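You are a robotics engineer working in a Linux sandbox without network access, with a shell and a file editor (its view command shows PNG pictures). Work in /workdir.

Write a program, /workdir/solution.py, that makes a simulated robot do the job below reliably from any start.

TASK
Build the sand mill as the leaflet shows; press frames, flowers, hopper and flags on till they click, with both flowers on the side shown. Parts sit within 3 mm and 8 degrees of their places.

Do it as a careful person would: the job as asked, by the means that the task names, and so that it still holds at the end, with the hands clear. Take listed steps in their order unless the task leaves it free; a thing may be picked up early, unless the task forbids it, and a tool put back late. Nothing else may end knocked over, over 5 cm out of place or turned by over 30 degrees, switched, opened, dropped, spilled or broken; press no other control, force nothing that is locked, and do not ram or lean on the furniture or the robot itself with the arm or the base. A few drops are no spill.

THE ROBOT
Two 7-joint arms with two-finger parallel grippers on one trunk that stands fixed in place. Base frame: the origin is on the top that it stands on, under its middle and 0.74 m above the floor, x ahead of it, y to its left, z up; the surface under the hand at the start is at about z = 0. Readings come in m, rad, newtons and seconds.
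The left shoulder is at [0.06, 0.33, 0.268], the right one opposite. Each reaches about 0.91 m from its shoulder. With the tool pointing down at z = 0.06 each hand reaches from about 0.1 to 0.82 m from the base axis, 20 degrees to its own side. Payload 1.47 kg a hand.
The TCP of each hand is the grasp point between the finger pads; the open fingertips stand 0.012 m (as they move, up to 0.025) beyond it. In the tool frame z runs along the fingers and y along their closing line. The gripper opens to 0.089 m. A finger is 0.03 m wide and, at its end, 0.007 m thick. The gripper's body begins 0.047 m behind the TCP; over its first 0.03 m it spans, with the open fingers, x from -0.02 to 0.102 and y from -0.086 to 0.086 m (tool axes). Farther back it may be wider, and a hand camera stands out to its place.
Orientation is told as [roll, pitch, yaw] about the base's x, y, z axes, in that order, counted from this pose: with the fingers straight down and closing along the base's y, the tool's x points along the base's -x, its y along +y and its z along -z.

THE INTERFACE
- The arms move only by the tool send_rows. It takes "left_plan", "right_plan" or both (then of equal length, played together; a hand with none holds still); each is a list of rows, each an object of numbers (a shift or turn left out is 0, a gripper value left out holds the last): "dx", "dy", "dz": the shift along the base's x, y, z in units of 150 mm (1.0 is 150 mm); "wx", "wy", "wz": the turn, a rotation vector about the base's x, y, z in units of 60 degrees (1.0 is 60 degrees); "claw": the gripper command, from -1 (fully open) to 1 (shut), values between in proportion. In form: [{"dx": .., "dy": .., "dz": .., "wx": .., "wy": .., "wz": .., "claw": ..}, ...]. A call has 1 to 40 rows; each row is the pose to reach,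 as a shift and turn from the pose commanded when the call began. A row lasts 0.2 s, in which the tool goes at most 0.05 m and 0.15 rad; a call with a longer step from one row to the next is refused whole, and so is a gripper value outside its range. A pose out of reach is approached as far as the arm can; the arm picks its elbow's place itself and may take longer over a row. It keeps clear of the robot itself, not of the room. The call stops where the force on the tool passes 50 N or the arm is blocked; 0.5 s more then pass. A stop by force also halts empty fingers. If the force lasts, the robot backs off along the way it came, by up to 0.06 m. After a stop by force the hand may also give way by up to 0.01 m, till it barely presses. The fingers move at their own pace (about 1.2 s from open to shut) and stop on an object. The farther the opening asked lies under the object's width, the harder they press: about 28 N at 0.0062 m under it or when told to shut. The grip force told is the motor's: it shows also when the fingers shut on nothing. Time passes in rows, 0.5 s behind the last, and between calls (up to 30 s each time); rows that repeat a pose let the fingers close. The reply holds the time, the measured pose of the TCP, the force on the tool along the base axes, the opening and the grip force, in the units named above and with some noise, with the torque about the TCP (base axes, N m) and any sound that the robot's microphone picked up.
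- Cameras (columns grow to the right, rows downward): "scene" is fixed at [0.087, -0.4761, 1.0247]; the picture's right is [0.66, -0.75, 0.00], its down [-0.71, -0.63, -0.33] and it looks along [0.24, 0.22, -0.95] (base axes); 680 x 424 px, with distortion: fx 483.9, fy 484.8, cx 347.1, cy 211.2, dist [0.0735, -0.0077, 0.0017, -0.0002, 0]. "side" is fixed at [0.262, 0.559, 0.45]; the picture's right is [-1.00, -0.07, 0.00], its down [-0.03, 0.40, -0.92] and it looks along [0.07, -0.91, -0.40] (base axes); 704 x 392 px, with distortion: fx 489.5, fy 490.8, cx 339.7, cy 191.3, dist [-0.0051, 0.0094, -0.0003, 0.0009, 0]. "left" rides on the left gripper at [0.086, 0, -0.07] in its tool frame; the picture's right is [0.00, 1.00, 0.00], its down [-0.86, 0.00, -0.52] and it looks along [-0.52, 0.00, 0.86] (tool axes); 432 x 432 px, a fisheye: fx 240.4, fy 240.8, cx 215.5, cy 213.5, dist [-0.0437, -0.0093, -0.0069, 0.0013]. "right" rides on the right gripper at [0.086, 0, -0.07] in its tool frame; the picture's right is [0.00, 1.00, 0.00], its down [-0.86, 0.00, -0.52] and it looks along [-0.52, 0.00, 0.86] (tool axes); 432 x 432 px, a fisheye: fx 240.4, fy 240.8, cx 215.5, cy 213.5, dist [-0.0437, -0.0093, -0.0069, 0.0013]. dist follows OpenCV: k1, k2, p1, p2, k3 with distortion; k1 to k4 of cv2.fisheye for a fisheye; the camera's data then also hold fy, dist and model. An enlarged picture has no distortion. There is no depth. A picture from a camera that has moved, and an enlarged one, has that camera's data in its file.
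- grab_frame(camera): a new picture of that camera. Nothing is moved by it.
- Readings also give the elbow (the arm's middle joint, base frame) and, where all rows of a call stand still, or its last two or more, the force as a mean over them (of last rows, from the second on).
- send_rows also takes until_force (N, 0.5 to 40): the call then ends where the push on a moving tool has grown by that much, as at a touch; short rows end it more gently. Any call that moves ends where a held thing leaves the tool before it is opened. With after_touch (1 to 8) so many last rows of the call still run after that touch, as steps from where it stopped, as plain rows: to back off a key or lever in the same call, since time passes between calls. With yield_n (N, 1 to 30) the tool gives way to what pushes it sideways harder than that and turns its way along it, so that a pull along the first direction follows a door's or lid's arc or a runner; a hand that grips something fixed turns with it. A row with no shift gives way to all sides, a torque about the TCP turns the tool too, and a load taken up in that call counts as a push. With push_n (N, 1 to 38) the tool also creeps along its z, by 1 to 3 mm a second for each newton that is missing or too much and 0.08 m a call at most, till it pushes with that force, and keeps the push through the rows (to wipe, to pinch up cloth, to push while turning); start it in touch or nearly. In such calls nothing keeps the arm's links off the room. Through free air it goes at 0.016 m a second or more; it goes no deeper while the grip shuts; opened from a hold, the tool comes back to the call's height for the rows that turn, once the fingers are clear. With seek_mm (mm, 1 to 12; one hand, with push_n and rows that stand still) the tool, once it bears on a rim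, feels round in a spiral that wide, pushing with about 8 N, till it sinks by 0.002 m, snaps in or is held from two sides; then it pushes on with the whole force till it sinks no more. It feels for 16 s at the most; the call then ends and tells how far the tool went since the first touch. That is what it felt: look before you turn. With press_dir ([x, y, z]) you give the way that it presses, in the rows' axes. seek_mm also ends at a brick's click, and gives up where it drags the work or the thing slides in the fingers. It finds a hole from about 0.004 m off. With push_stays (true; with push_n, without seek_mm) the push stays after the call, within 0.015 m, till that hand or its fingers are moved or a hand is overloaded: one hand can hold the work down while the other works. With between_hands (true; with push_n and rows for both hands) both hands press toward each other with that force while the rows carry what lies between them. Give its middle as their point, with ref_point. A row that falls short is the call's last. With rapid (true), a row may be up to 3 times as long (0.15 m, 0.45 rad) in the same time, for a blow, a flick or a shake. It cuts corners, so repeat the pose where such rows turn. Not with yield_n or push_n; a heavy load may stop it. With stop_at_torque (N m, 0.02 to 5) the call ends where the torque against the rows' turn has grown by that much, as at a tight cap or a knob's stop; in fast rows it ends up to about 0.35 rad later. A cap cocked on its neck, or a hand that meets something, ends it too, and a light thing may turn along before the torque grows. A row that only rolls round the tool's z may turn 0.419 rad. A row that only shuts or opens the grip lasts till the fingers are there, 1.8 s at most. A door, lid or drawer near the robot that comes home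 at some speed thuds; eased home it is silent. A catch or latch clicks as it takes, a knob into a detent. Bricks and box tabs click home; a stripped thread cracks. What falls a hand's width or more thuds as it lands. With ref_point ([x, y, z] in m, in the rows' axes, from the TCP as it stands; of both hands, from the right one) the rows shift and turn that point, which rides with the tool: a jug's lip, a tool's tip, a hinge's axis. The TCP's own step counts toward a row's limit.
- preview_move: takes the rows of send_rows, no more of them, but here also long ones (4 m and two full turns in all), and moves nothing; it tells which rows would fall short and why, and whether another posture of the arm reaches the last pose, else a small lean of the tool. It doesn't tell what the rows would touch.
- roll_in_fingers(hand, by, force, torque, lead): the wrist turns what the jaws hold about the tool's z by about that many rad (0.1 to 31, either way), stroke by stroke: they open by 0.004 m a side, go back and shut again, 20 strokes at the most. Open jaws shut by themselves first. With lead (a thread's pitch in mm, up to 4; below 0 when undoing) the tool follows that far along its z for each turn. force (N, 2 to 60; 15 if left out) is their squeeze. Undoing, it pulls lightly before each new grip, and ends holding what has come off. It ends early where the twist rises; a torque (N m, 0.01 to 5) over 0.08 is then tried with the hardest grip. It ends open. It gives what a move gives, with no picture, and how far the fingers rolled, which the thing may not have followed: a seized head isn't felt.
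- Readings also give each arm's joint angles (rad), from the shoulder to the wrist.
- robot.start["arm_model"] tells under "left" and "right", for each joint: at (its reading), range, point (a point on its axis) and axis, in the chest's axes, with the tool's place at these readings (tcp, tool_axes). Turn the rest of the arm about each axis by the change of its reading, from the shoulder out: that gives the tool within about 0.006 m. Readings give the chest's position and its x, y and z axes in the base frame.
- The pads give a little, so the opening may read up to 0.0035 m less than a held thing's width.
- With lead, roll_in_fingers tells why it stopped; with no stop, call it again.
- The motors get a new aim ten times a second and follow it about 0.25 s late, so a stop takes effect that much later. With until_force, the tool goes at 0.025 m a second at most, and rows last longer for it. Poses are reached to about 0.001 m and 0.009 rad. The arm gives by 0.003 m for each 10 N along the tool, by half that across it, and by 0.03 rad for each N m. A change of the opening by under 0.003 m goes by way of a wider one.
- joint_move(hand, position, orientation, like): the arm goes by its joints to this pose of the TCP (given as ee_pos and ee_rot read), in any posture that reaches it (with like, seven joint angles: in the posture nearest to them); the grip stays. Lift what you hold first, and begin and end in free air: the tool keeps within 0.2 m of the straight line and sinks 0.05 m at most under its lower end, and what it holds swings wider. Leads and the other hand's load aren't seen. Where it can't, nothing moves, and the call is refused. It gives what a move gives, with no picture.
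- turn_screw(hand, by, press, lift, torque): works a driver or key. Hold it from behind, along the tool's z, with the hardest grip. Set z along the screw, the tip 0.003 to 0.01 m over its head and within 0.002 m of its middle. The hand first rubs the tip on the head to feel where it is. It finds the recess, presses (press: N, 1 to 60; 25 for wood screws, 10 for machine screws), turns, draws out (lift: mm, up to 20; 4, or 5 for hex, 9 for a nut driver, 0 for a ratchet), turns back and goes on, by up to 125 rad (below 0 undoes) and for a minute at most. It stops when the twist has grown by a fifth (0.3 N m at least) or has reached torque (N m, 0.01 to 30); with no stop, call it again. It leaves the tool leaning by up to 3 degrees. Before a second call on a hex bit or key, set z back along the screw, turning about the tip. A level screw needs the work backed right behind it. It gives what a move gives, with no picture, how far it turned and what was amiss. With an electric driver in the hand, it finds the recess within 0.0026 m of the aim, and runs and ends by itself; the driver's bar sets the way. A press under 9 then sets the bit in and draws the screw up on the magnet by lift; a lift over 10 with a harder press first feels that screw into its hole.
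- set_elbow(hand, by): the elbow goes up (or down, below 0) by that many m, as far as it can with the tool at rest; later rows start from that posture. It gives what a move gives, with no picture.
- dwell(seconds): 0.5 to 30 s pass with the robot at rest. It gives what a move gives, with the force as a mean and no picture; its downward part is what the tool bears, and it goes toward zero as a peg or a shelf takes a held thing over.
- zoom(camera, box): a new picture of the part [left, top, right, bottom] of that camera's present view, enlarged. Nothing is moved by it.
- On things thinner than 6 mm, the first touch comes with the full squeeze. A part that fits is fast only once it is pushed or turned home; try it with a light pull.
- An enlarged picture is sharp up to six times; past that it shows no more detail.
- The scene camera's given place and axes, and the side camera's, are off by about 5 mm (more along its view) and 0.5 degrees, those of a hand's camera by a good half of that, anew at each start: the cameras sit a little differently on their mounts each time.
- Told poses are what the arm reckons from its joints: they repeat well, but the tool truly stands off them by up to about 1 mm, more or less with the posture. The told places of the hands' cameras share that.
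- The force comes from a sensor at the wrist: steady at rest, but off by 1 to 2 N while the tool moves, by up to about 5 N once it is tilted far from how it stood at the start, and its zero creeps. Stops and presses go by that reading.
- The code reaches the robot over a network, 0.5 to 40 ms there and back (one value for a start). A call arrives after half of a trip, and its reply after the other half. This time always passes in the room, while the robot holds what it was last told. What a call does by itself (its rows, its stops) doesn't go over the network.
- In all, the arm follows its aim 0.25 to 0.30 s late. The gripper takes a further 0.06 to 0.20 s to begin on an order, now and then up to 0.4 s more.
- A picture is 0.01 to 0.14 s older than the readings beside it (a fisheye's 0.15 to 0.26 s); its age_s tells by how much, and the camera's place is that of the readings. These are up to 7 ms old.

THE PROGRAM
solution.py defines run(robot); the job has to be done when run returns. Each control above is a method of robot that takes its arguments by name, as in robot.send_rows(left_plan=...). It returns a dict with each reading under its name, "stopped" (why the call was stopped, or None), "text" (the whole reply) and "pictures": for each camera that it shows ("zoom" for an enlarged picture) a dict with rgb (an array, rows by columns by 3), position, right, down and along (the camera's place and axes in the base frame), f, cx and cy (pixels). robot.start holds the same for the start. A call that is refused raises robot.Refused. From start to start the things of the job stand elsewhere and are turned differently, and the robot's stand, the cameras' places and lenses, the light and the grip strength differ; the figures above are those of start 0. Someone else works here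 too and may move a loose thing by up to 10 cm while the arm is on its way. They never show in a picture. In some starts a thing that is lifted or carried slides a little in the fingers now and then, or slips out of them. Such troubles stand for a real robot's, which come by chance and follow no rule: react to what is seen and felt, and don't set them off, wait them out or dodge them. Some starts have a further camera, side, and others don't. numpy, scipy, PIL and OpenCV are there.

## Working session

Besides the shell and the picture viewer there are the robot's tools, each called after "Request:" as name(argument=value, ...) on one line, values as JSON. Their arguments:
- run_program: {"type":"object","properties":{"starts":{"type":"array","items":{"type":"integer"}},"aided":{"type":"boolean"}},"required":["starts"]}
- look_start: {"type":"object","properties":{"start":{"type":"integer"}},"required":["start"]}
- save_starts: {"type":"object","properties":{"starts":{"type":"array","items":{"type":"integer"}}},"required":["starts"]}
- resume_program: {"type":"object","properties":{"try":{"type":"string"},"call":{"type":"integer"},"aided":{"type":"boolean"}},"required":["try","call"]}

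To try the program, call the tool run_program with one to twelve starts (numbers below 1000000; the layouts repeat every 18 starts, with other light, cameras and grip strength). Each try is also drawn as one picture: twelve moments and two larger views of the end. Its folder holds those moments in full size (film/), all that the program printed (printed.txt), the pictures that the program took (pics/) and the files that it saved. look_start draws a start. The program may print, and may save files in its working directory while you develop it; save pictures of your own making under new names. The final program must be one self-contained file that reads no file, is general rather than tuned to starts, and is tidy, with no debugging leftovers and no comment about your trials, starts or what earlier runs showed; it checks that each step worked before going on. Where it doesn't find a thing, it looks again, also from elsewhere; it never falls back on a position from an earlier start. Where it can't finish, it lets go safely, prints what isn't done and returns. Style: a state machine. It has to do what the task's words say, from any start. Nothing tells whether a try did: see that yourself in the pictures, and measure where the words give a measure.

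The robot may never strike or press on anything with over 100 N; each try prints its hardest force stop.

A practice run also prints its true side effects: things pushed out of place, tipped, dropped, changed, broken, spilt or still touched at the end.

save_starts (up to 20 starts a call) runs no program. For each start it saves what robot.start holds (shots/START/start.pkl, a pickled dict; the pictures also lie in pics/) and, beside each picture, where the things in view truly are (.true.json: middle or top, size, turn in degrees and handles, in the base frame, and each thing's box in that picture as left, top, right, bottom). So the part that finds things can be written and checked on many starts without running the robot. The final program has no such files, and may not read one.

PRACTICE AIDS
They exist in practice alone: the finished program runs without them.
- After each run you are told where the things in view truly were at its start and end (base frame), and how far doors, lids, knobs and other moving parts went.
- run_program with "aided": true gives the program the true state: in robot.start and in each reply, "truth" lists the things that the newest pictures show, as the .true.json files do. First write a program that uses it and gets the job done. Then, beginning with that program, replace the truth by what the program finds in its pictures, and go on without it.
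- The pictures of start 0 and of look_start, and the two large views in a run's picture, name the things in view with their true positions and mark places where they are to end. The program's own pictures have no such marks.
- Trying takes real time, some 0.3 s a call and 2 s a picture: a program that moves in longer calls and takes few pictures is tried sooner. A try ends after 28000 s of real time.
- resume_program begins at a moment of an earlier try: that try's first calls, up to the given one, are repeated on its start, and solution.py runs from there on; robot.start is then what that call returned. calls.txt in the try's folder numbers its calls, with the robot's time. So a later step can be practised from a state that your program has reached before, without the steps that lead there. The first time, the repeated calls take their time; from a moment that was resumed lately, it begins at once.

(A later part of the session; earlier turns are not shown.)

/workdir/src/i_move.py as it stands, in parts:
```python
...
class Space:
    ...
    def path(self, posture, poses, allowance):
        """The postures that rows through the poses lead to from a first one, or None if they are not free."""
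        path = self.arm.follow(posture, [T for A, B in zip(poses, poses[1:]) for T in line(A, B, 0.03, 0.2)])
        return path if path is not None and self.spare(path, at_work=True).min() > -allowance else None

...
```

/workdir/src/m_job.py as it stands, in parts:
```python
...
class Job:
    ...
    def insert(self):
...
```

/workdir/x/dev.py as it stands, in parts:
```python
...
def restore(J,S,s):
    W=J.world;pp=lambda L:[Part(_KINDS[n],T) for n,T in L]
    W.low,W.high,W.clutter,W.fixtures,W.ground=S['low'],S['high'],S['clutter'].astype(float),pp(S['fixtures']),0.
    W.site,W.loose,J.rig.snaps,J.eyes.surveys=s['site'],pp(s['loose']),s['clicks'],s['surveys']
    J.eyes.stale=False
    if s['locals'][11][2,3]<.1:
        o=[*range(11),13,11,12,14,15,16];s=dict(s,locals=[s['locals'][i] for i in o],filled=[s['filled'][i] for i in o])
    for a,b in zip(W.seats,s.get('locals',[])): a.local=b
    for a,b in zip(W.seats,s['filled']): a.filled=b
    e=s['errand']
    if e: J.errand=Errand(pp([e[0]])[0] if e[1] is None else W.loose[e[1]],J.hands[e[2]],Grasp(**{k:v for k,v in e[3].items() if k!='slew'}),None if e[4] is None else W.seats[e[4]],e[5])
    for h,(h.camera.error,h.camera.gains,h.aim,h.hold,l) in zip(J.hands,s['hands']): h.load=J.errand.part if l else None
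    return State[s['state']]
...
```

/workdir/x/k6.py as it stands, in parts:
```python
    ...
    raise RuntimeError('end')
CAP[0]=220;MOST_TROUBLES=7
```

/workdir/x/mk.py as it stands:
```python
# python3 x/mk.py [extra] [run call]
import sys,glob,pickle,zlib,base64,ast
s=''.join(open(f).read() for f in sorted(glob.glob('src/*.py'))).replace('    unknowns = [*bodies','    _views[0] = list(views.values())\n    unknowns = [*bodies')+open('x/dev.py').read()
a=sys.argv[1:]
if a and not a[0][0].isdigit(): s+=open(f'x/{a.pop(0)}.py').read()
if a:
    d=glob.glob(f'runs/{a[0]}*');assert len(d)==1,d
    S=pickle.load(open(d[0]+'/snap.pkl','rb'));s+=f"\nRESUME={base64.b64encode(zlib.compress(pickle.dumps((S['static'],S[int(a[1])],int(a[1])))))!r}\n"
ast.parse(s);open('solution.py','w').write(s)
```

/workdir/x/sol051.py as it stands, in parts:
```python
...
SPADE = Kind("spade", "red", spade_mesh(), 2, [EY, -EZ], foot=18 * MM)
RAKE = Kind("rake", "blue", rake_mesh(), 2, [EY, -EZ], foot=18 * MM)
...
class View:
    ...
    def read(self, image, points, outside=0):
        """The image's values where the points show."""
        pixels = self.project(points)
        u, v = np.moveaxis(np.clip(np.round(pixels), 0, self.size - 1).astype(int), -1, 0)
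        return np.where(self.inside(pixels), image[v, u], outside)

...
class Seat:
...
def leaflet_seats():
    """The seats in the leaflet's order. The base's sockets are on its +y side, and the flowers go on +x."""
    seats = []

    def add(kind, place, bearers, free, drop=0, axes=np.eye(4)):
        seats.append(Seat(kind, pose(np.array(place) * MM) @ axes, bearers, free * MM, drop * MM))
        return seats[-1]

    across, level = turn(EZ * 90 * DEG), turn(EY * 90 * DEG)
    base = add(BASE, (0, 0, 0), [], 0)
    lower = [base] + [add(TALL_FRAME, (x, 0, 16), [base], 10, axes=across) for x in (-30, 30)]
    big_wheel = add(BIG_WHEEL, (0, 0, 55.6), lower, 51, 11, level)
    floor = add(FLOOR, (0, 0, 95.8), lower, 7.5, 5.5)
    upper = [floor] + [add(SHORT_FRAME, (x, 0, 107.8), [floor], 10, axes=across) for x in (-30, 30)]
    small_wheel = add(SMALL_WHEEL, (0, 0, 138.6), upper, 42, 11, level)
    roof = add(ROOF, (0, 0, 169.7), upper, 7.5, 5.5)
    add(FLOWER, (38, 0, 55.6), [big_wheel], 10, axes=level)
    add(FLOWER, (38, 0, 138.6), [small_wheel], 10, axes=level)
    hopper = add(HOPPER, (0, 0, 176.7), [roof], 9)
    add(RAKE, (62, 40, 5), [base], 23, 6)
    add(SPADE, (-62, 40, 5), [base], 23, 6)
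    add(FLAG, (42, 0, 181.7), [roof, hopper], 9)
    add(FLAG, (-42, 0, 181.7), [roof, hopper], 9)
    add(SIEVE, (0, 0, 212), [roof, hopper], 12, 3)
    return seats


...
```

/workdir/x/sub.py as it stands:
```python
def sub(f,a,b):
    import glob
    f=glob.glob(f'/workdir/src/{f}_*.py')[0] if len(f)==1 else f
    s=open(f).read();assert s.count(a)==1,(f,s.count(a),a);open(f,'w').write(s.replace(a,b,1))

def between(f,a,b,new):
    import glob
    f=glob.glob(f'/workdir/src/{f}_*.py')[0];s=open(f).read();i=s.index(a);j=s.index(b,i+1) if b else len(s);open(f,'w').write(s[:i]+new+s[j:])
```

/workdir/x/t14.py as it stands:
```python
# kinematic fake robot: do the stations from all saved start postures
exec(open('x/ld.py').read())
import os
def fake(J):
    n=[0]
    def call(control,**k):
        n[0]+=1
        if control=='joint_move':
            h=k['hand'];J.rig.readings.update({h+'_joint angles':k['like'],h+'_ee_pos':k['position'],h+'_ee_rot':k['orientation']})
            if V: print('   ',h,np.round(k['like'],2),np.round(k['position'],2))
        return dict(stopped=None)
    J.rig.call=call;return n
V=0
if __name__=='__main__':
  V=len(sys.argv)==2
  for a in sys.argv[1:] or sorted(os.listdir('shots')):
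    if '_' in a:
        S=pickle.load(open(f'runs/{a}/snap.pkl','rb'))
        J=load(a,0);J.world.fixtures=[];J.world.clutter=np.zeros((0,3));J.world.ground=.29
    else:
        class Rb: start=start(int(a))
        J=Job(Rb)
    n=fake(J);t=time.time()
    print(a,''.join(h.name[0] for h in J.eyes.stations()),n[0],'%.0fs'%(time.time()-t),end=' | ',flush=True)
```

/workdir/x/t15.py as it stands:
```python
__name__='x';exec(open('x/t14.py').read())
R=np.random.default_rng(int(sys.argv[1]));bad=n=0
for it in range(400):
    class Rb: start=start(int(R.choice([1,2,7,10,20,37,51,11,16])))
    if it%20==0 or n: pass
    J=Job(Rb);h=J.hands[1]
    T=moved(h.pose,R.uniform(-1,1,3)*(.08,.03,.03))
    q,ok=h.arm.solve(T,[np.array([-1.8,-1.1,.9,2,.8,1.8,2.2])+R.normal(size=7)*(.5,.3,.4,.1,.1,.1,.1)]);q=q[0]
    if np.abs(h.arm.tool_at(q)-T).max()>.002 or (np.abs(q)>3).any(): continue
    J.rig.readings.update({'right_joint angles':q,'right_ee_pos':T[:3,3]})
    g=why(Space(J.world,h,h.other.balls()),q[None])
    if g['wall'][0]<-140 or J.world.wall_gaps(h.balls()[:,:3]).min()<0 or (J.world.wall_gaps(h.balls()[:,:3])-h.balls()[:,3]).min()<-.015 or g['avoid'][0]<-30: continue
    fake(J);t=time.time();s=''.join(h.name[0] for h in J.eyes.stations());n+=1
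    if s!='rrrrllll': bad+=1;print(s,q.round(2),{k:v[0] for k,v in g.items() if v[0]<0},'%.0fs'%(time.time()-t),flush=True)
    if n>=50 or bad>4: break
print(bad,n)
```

```bash
cd /workdir && python3 - <<'E'
import sys
sys.path.insert(0,'x')
from sub import *
sub('h','''    add(RAKE, (62, 40, 5), [base], 23, 6)
    add(SPADE, (-62, 40, 5), [base], 23, 6)
''','''    add(SPADE, (-62, 40, 5), [base], 23, 6)
    add(RAKE, (62, 40, 5), [base], 23, 6)
''')
s=open('x/dev.py').read()
s=s.replace("    for a,b in zip(W.seats,s.get('locals',[]))","""    if s['locals'][12][0,3]>0:
        o=[*range(12),13,12,14,15,16];s=dict(s,locals=[s['locals'][i] for i in o],filled=[s['filled'][i] for i in o])
    for a,b in zip(W.seats,s.get('locals',[]))""")
open('x/dev.py','w').write(s)
open('x/k7.py','w').write("\nCAP[0]=22\n")
E
python3 x/mk.py k7
```

```text
(no output)
```

Request:
run_program(starts=[133], aided=true)

```text
start 133: the program ran to its end; ended at 35 s after 22 calls; force stops 0; side effects: none; picture: runs/052_start133/film.png
truly, at the start (base frame, m): green mill base middle [0.261, -0.046, 0.014], turned 164.0 degrees; white mill floor middle [0.098, -0.198, 0.008], turned 172.0 degrees; purple mill roof middle [0.282, -0.207, 0.008], turned -88.0 degrees; yellow mill wheel middle [0.198, 0.133, 0.031], turned -153.0 degrees; orange mill wheel middle [0.247, 0.295, 0.023], turned -174.0 degrees; red toy spade middle [0.34, -0.312, 0.053], turned -90.0 degrees; blue toy rake middle [0.34, -0.378, 0.048], turned -90.0 degrees; white sieve middle [0.475, 0.337, 0.014], turned -63.0 degrees; tall blue frame middle [0.345, 0.29, 0.055], turned -90.0 degrees; short teal frame middle [0.345, 0.24, 0.046], turned -90.0 degrees; tall blue frame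 middle [0.345, 0.19, 0.055], turned -90.0 degrees; short teal frame middle [0.345, 0.14, 0.046], turned -90.0 degrees; pink flower middle [0.241, -0.318, 0.03], turned -96.0 degrees; yellow flag middle [0.355, -0.194, 0.012], turned -39.0 degrees; pink flower middle [0.234, -0.378, 0.03], turned -88.0 degrees; yellow flag middle [0.407, -0.433, 0.004], turned -137.0 degrees
truly, at the end (base frame, m): green mill base middle [0.261, -0.046, 0.014], turned 164.0 degrees; white mill floor middle [0.098, -0.198, 0.008], turned 172.0 degrees; purple mill roof middle [0.282, -0.207, 0.008], turned -88.0 degrees; yellow mill wheel middle [0.198, 0.133, 0.031], turned -153.0 degrees; orange mill wheel middle [0.247, 0.295, 0.023], turned -174.0 degrees; red toy spade middle [0.34, -0.312, 0.053], turned -90.0 degrees; blue toy rake middle [0.34, -0.378, 0.048], turned -90.0 degrees; white sieve middle [0.475, 0.337, 0.014], turned -63.0 degrees; tall blue frame middle [0.345, 0.29, 0.055], turned -90.0 degrees; short teal frame middle [0.345, 0.24, 0.046], turned -90.0 degrees; tall blue frame middle [0.345, 0.19, 0.055], turned -90.0 degrees; short teal frame middle [0.345, 0.14, 0.046], turned -90.0 degrees; pink flower middle [0.241, -0.318, 0.03], turned -96.0 degrees; yellow flag middle [0.355, -0.194, 0.012], turned -39.0 degrees; pink flower middle [0.234, -0.378, 0.03], turned -88.0 degrees; yellow flag middle [0.407, -0.433, 0.004], turned -137.0 degrees
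EXC **arguments)["pictures"]
               ~~~~~~~~~^^^^^^^^^^^^^^^^^^^^^^^^^^^^^^^^^^^^^^^^
  File "solution.py", line 2864, in _logged
    if CAP[0]<0 or _time.process_time()>CAP[1]: raise RuntimeError('CAP')
                                                ^^^^^^^^^^^^^^^^^^^^^^^^^
RuntimeError: CAP
```

```bash
cd /workdir && cut -c1-200 runs/052_start133/out.txt | grep joint_move; cat src/g_find.py
```

```text
   #1 t=4.5 cpu 0.7 joint_move  left (333.7 215.6 376.6 | 2.1 -2.2 -175.3) F[-0.1, 0.0, 0.0] w88.8/0 q[-0.07 -0.61 0.28 2.13 0.21 1.63 0.25] dq 0.02
   #2 t=6.5 cpu 0.0 joint_move  left (272.5 263.5 378.7 | -5.4 0.7 -98.5) F[-0.1, 0.1, 0.2] w88.8/0 q[-0.36 -0.84 0.35 2.20 0.23 1.83 1.35] dq 0.01
   #3 t=8.4 cpu 0.0 joint_move  left (212.3 282.1 364.9 | -0.1 11.3 -19.8) F[-0.2, -0.1, 0.6] w88.8/0 q[-0.65 -1.07 0.43 2.29 0.26 2.02 2.43] dq 0.01
   #4 t=11.5 cpu 0.0 joint_move  right (270.5 -105.6 372.2 | 0.0 13.0 150.0) F[-0.2, 0.3, -0.1] w88.8/0 q[0.11 -0.76 0.56 2.18 0.17 1.53 1.08] dq 0.00
   #8 t=17.3 cpu 0.0 joint_move  right (324.0 -108.8 372.0 | 0.1 13.0 -19.8) F[-0.6, -0.1, 0.0] w88.8/0 q[-0.07 -0.39 0.49 1.94 0.33 1.72 -2.40] dq 0.08
   #12 t=21.6 cpu 0.0 joint_move  right (304.4 -104.5 385.3 | -0.2 3.2 -139.8) F[-0.1, -0.1, 0.0] w88.8/0 q[-0.10 -0.65 0.55 2.07 0.34 1.59 -0.32] dq 0.00
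   #16 t=24.6 cpu 0.0 joint_move  right (319.5 -237.4 379.2 | 4.5 4.1 135.9) F[-0.1, 0.0, 0.3] w88.8/0 q[-0.53 -0.82 0.56 2.14 0.29 1.72 0.69] dq 0.03
   #17 t=26.5 cpu 0.0 joint_move  right (277.8 -341.8 372.3 | -0.1 13.2 49.7) F[-0.4, 0.4, 0.3] w88.8/0 q[-0.92 -0.97 0.55 2.21 0.22 1.84 1.73] dq 0.00
   #21 t=34.0 cpu 0.1 joint_move  left (318.6 299.8 372.0 | -0.3 13.2 -0.1) F[-0.2, -0.6, 0.5] w88.8/0 q[1.00 -0.68 -0.59 2.07 -0.24 1.86 -2.63] dq 0.00
# ---------------------------------------------------------------------------
# Finding parts in wide views: by colour, then by outline, then by edges
# ---------------------------------------------------------------------------

SURELY_SEEN = 1.3   # the shares of a part's edges and of its outline that the pictures confirm, added up
CELL = 8 * MM
VOLUME = lattice(np.arange(-0.2, 0.8, CELL), np.arange(-0.96, 0.8, CELL), np.arange(CELL / 2, 0.32, CELL))


def grown(mask, pixels):
    disc = cv2.getStructuringElement(cv2.MORPH_ELLIPSE, (2 * pixels + 1,) * 2)
    return cv2.dilate(mask.astype(np.uint8), disc) > 0


def laid_down(kind, T):
    """The nearest pose in which the part lies still on the table."""
    vector = min((swing(T[:3, :3] @ twin.T @ rest[2, :3], EZ) for rest in kind.rests
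                  for twin in (kind.twins if kind.folds else turn(EZ * (heading(rest[2]) - heading(T[2])))[None])[:, :3, :3]),
                 key=norm)
    laid = turn(vector, apply(T, kind.middle)) @ T
    return moved(laid, -EZ * apply(laid, kind.corners)[:, 2].min())


def apart(kind, A, B):
    """How far a part's corners are apart in two poses, at the most."""
    return np.abs(apply(A, kind.corners) - apply(B, kind.corners)).max()


def body_of(part, slack=3):
    """A part as a body for a fit. If it seems to lie on the table or stand in its holder, it is kept there."""
    if part.in_holder:
        upright = turn(swing(part.pose[:3, 2], EZ), part.middle) @ part.pose
        upright[2, 3], tilt = HELD_AT[part.kind], 0.1 if part.kind is FLOWER else 1.5
        return Body([(part.kind, upright)], (slack, slack, 0.2, tilt, tilt, 2 * slack))
    laid = laid_down(part.kind, part.pose)
    if apart(part.kind, laid, part.pose) < (15 if part.kind is BASE else 1.5 if part.kind is FLAG else 4) * MM:
        return Body([(part.kind, laid)], (slack, slack, 0.2, 0.1, 0.1, slack))
    return Body([part.piece], (slack,) * 6)


class Patch:
    """What a view shows round a point, in cells: 1 for a kind's colour, -1 for background, 0 where it can't tell."""

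    HALF = 36

    def __init__(self, view, image, point, kind):
        self.eye = view.eye
        along = unit(point - self.eye)
        axes = turn(swing(EZ, along))[:3, :3]
        cell = max(2.6 * MM, kind.radius / 18) / norm(point - self.eye)
        steps = (np.arange(-self.HALF, self.HALF, 0.5) + 0.25) * cell
        fine = view.read(image, self.eye + lattice(steps, steps, [1])[:, :, 0] @ axes.T)
        self.values = np.pad(cv2.resize(fine.astype(np.float32), None, fx=0.5, fy=0.5)[1:-1, 1:-1], 1)
        self.lens = axes / (cell, cell, 1)
        skin = kind.skin[kind.skin[:, 2] > kind.foot]
        self.skin = skin[spread(skin, kind.radius / 18)].astype(np.float32)

    def covered(self, poses):
        maps = (poses[:, :3, :3].swapaxes(1, 2) @ self.lens).astype(np.float32)
        rays = self.skin @ maps + ((poses[:, None, :3, 3] - self.eye) @ self.lens).astype(np.float32)
        u, v = (np.clip(rays[..., i] / rays[..., 2] + self.HALF, 0, 2 * self.HALF - 1).astype(np.int32) for i in (0, 1))
        cells = np.zeros((len(poses), *self.values.shape), bool)
        cells[np.arange(len(poses))[:, None], u, v] = True
        return cells

    def gain(self, poses):
        return self.covered(poses).reshape(len(poses), -1) @ self.values.ravel()

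    def match(self, T):
        """The cells that speak for the pose, and all that speak."""
        cells = self.covered(T[None])[0]
        inside, around = self.values[cells], self.values[grown(cells, 5) & ~grown(cells, 1)]
        return np.array([inside.clip(0).sum(), np.abs(inside).clip(0.1).sum() + around.clip(0).sum()])


def outline_match(patches, T):
    """How well the pose explains the patches, from 0 to 1."""
    support, total = sum((patch.match(T) for patch in patches), np.array([0, 1]))
    return support / total


def usual_turns(kind):
    """The orientations in which the part lies still, rest by rest."""
    return [[turn(EZ * yaw * DEG) @ rest for yaw in range(0, 360 // (kind.folds or 12) if abs(rest[2, 2]) > 0.99 else 360, 20)]
            for rest in kind.rests]


def all_turns():
    """Orientations of every sort, in groups by the side that is up."""
    turns = np.array([pose(axes=R) for R in Rotation.random(900, RANDOM).as_matrix()])
    sides = np.c_[turns[:, 2, :3], -turns[:, 2, :3]].argmax(1)
    return [turns[sides == side] for side in range(6)]


def outline_poses(kind, groups, point, patches, support):
    """Different poses near the point, on something up to that high, that fill the patches well.

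    They are bred from groups of orientations. The three best come first, then each group's best.
    """
    def placed(rests, values):
        tilts = Rotation.from_rotvec(values[:, 3:] * (1, 1, 0)) * Rotation.from_rotvec(values[:, 3:] * EZ)
        T = rests.copy()
        T[:, :3, :3] = tilts.as_matrix() @ rests[:, :3, :3]
        T[:, :2, 3] = values[:, :2] - T[:, :2, :3] @ kind.middle
        T[:, 2, 3] = values[:, 2] - (T[:, 2, :3] @ kind.corners.T).min(1)
        return T

    rests, group = np.concatenate(groups), np.repeat(range(len(groups)), [len(turns) for turns in groups])
    values = np.zeros((len(rests), 6))   # x, y, the height of its lowest point, two tilts and the yaw
    values[:, :3] = point - placed(rests, values)[:, :3] @ np.r_[kind.middle, 1]
    for keep, size in ((32, 14), (20, 9), (14, 6), (10, 4), (8, 2.5), (8, 1.5)):
        brood = max(8, 400 // len(rests))
        noise = RANDOM.normal(size=(len(rests), brood, 6)) * size * (MM, MM, 0.7 * MM, 0.6 * DEG, 0.6 * DEG, DEG)
        noise *= np.linspace(0, 1, brood)[:, None] ** 0.5
        tried = values[:, None] + noise
        tried[..., 2] = tried[..., 2].clip(0, support)
        poses = placed(np.repeat(rests, brood, 0), tried.reshape(-1, 6))
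        gains = sum(patch.gain(poses) for patch in patches).reshape(-1, brood)
        gains = gains - np.abs(gains) * 0.15 * np.linalg.norm(tried[..., 3:5], axis=2)
        order = np.argsort(-gains.max(1))
        order = order[np.union1d(np.arange(len(order))[:keep], np.unique(group[order], return_index=True)[1])]
        rests, group, values = rests[order], group[order], tried[order, gains.argmax(1)[order]]
    poses = []
    for i, T in enumerate(placed(rests, values)):
        if (len(poses) < 3 or group[i] not in group[:i]) and all(kind.miss(T, other)[1] > 18 * DEG for other in poses):
            poses.append(T)
    return poses


def best_fit(kind, guesses, views, others, patches=()):
    """Of some rough poses, the one whose edges fit the views best and that explains the patches, as a fitted body."""
    def merit(body):
        sunk = max(0, -apply(body.pose, kind.corners)[:, 2].min() - 2 * MM)
        upside_down, propped_up = body.pose[2, 2] < -0.9, body.sigma[2] > 1
        edges = (body.score - 0.3 - sunk / (20 * MM) - 0.08 * upside_down - 0.04 * propped_up) * body.points
        return edges * (0.1 + outline_match(patches, body.pose))

    def fitted(T):
        body = body_of(Part(kind, T), 4)
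        fit([body], views, others, reach=3 * MM)
        return body

    bodies = [fitted(T) for T in guesses]
    bodies += [fitted(laid) for body in bodies
               if body.sigma[2] > 1 and apart(kind, laid := laid_down(kind, body.pose), body.pose) < 14 * MM]
    DEBUG.append([(int(math.acos(np.clip(b.pose[2,2],-1,1))/DEG), round(float(b.score),2), b.points) for b in bodies])
    return max(bodies, key=merit)


def second_thoughts(kind, T, views, others):
    """The best fit among a pose and those that it may be mistaken for."""
    return best_fit(kind, [T @ lookalike for lookalike in kind.lookalikes], views, others)


def pennant_roll(T, views, others):
    """A flag's pose, rolled about its pole to where the views show most yellow."""
    rolls = np.arange(-180, 180, 4) * DEG
    rolls = rolls[[roll == 0 or apply(T @ turn(EZ * roll), FLAG.corners)[:, 2].min() > -4 * MM for roll in rolls]]
    gains = np.zeros(len(rolls))
    yellow = triangles_of(piece for piece in others if piece[0].colour == "yellow")
    for view in views:
        scale = view.focal[0] * MM / norm(view.eye - T[:3, 3])
        known = grown(view.silhouette(np.r_[apply(T, POLE.triangles * MM), yellow]), math.ceil(scale))
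        values = (view.mask("yellow") - 0.25) * ~(known | view.mask("dark")) / scale ** 2
        gains += [values[view.silhouette(apply(T @ turn(EZ * roll), PENNANT.triangles * MM)) > 0].sum() for roll in rolls]
    return T @ turn(EZ * rolls[np.argmax(gains + (rolls == 0) * (10 + 0.15 * gains.max()))])


def rolled_right(T, views, others, anywhere=True):
    """A flag's pose, rolled till the pennant's edges fit: by a little, or if it may be anywhere by any angle."""
    tip, cover = apply(T, FLAG.skin[FLAG.skin[:, 1] > 10 * MM]), np.r_[apply(T, POLE.triangles * MM), triangles_of(others)]
    if not anywhere and all(view.shows(tip, cover).mean() < 0.4 for view in views):
        return T
    starts = [(T, 0)] + ([(pennant_roll(T, views, others), 0.03)] if anywhere else [])
    bodies = {Body([(FLAG, start @ turn(EZ * roll * DEG))], (0.2, 0.2, 0.5, 0.2, 0.2, 10), start): credit
              for start, credit in starts for roll in (0, -4, 4, -8, 8)}
    for body in bodies:
        fit([body], views, others, 0.6 * MM)
    return max(bodies, key=lambda body: body.score + bodies[body]).pose


def near(parts, point, distance=0.08):
    return [part.piece for part in parts if norm(part.middle - point) < part.kind.radius + distance]


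def colour_share(pieces, views, cover):
    """What share of the pieces' visible skin has its own colour in the views."""
    hits = [[False]]
    for (kind, T), view in itertools.product(pieces, views):
        skin = apply(T, kind.skin[spread(kind.skin, kind.radius / 10)])
        in_shade = SHADES.get(kind.colour, kind.colour)
        lit = skin[view.shows(skin, cover) & (view.read(view.mask("dark"), skin) == 0)]
        lit = lit[spread(unit(lit - view.eye), kind.radius / 10 / norm(skin[0] - view.eye))]
        hits.append(view.read(grown(view.mask(kind.colour) | view.mask(in_shade), 2), lit))
    return np.concatenate(hits).mean()


class Finder:
    """Finds parts in some wide views of a still scene. What has been found no longer counts as evidence."""

    def __init__(self, views, region, close_views=lambda points: []):
        self.views, self.region, self.close_views = views, region, close_views
        self.found = []
        self.taken = [np.zeros(view.labels.shape, bool) for view in views]
        indices = [np.arange(view.labels.size, dtype=np.int32).reshape(view.labels.shape) for view in views]
        self.pixels = [view.read(image, VOLUME) for view, image in zip(views, indices)]
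        self.bare = self.count(~grown(~view.mask("wood"), 2) for view in views)

    def count(self, masks):
        """For each cell of the volume, in how many of the views' masks it shows."""
        return sum(mask.ravel()[pixels].astype(np.int8) for mask, pixels in zip(masks, self.pixels))

    def note(self, part):
        self.found.append(part)
        for view, taken in zip(self.views, self.taken):
            taken |= grown(view.silhouette(triangles_of([part.piece])), 2)

    def seeds(self, kind):
        """Points where the views agree on a patch of the kind's colour, the likeliest first."""
        votes = self.count(grown(self.own(view, kind), 2) for view in self.views)
        votes = (2 * votes - 2 - 5 * self.bare).clip(0).astype(np.float32) * self.region
        plan = votes.max(2)
        blobs = ndimage.gaussian_filter(plan, 0.45 * kind.radius / CELL)
        blobs -= 1.3 * ndimage.gaussian_filter(plan, 0.9 * kind.radius / CELL)
        peaks = np.argwhere((blobs == ndimage.maximum_filter(blobs, 5)) & (blobs > 0.04))
        for i, j in sorted(peaks, key=lambda peak: -blobs[tuple(peak)])[:8]:
            window = np.s_[max(0, i - 3):i + 4, max(0, j - 3):j + 4]
            yield np.average(VOLUME[window].reshape(-1, 3), 0, votes[window].ravel() ** 4 + 1e-6)

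    def own(self, view, kind):
        """Where the view shows that kind's colour, other than as a fringe or on parts found so far."""
        alike = {"red": ("red", "pink", "orange"), "yellow": ("yellow", "pink")}.get(kind.colour, [kind.colour])
        known = grown(view.silhouette(triangles_of(p.piece for p in self.found if p.kind.colour in alike)), 2)
        return ndimage.binary_opening(view.mask(kind.colour), np.ones((2, 2))) & ~known

    def evidence(self, kind, point):
        """The views that show most of the kind's colour round the point, and their patches."""
        patches = {}
        for view, taken in zip(self.views, self.taken):
            own, wood = self.own(view, kind), view.mask("wood")
            fringe = grown(own, 1) & ~own
            background = np.where(wood | view.mask("other"), 1.0, 0.15) * ~(own | fringe | taken)
            patches[view] = Patch(view, own + 0.5 * (fringe & ~wood) - background, point, kind)
        amounts = {view: patch.values[24:-24, 24:-24].clip(0).sum() for view, patch in patches.items()}
        views = sorted(filter(amounts.get, patches), key=lambda view: -amounts[view] / norm(view.eye - point) ** 3)[:4]
        return views, [patches[view] for view in views]

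    def confirms(self, part, others):
        """Whether the views still show the part in its place."""
        cover = triangles_of([part.piece] + near(others, part.middle, 0.15))
        return colour_share([part.piece], self.views, cover) > (0.3 if part.kind in (RAKE, SPADE) else 0.6)

    def search(self, kind, turns, close_views):
        """The part of that kind that is best seen, starting from those orientations, and how well it is seen."""
        candidates = []
        for point in self.seeds(kind):
            views, patches = self.evidence(kind, point)
            if len(views) >= 2:
                under = [part.skin[np.linalg.norm(part.skin - point, axis=1) < kind.radius, 2] for part in self.found]
                guesses = outline_poses(kind, turns, point, patches, max(np.concatenate([[24 * MM], *under])))
                candidates.append((outline_match(patches, guesses[0]), guesses, views, patches, point))
                if candidates[-1][0] > 0.85:
                    break
        best, best_merit = None, 1.1
        for match, guesses, views, patches, point in sorted(candidates, key=lambda candidate: -candidate[0])[:3]:
            if match > 0.35 and best_merit < SURELY_SEEN:
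                close, others = close_views(apply(guesses[0], kind.corners)), near(self.found, point)
                views = (close + views)[:4]
                body = second_thoughts(kind, best_fit(kind, guesses, views, others, patches).pose, views, others)
                DEBUG.append((round(float(match), 2), round(float(outline_match(patches, body.pose)), 2)))
                part = Part(kind, rolled_right(body.pose, views, others) if kind is FLAG else body.pose)
                hard_to_see = 0.16 * part.in_holder + 0.15 * (kind is RAKE)
                merit = body.score + outline_match(patches, part.pose) + hard_to_see
                if body.score > 0.44 and merit > best_merit:
                    best, best_merit = part, merit
        return best, best_merit

    def find(self, kind, peer=None):
        """One more part of that kind, or None. Given a way to peer at places, it is also sought in odd poses."""
        part, merit = self.search(kind, usual_turns(kind), self.close_views)
        if peer and merit < SURELY_SEEN:
            odd, odd_merit = self.search(kind, usual_turns(kind) + all_turns(), peer)
            part = odd if odd_merit > merit + 0.05 else part
        if part:
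            self.note(part)
        return part

    def leaflet(self, base):
        """The leaflet, which leans somewhere behind the base."""
        places = lattice(np.arange(0.3, 0.7, 0.01), base.middle[1] + np.arange(-0.3, 0.3, 0.015), [0]).reshape(-1, 1, 3)
        points = places + LEAFLET.skin[spread(LEAFLET.skin, 30 * MM)]
        votes = sum(view.read(view.mask("white") - 2.0 * view.mask("wood") - 0.5 * view.mask("other"), points)
                    for view in self.views)
        body = Body([(LEAFLET, pose(places[votes.sum(1).argmax(), 0]))], (15, 15, 0.1, 0.1, 0.1, 6))
        fit([body], self.views, reach=15 * MM)
        return Part(LEAFLET, body.pose)

    def clutter(self, low, high):
        """Points on the hull of all else that stands on the table between two corners."""
        filled = (self.bare == 0) & (self.count(self.taken) == 0) & (sum(pixels > 0 for pixels in self.pixels) > 0)
        filled &= ((VOLUME[..., :2] > low) & (VOLUME[..., :2] < high)).all(-1)
        filled[..., 0] = ndimage.binary_opening(filled[..., 0], np.ones((3, 3)))
        filled = np.logical_and.accumulate(filled, 2)
        return VOLUME[filled & ~ndimage.binary_erosion(filled, border_value=1)]


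DEBUG = []
```

```bash
cd /workdir && python3 x/mk.py && rm -rf x/src053 && cp -r src x/src053
```

```text
(no output)
```

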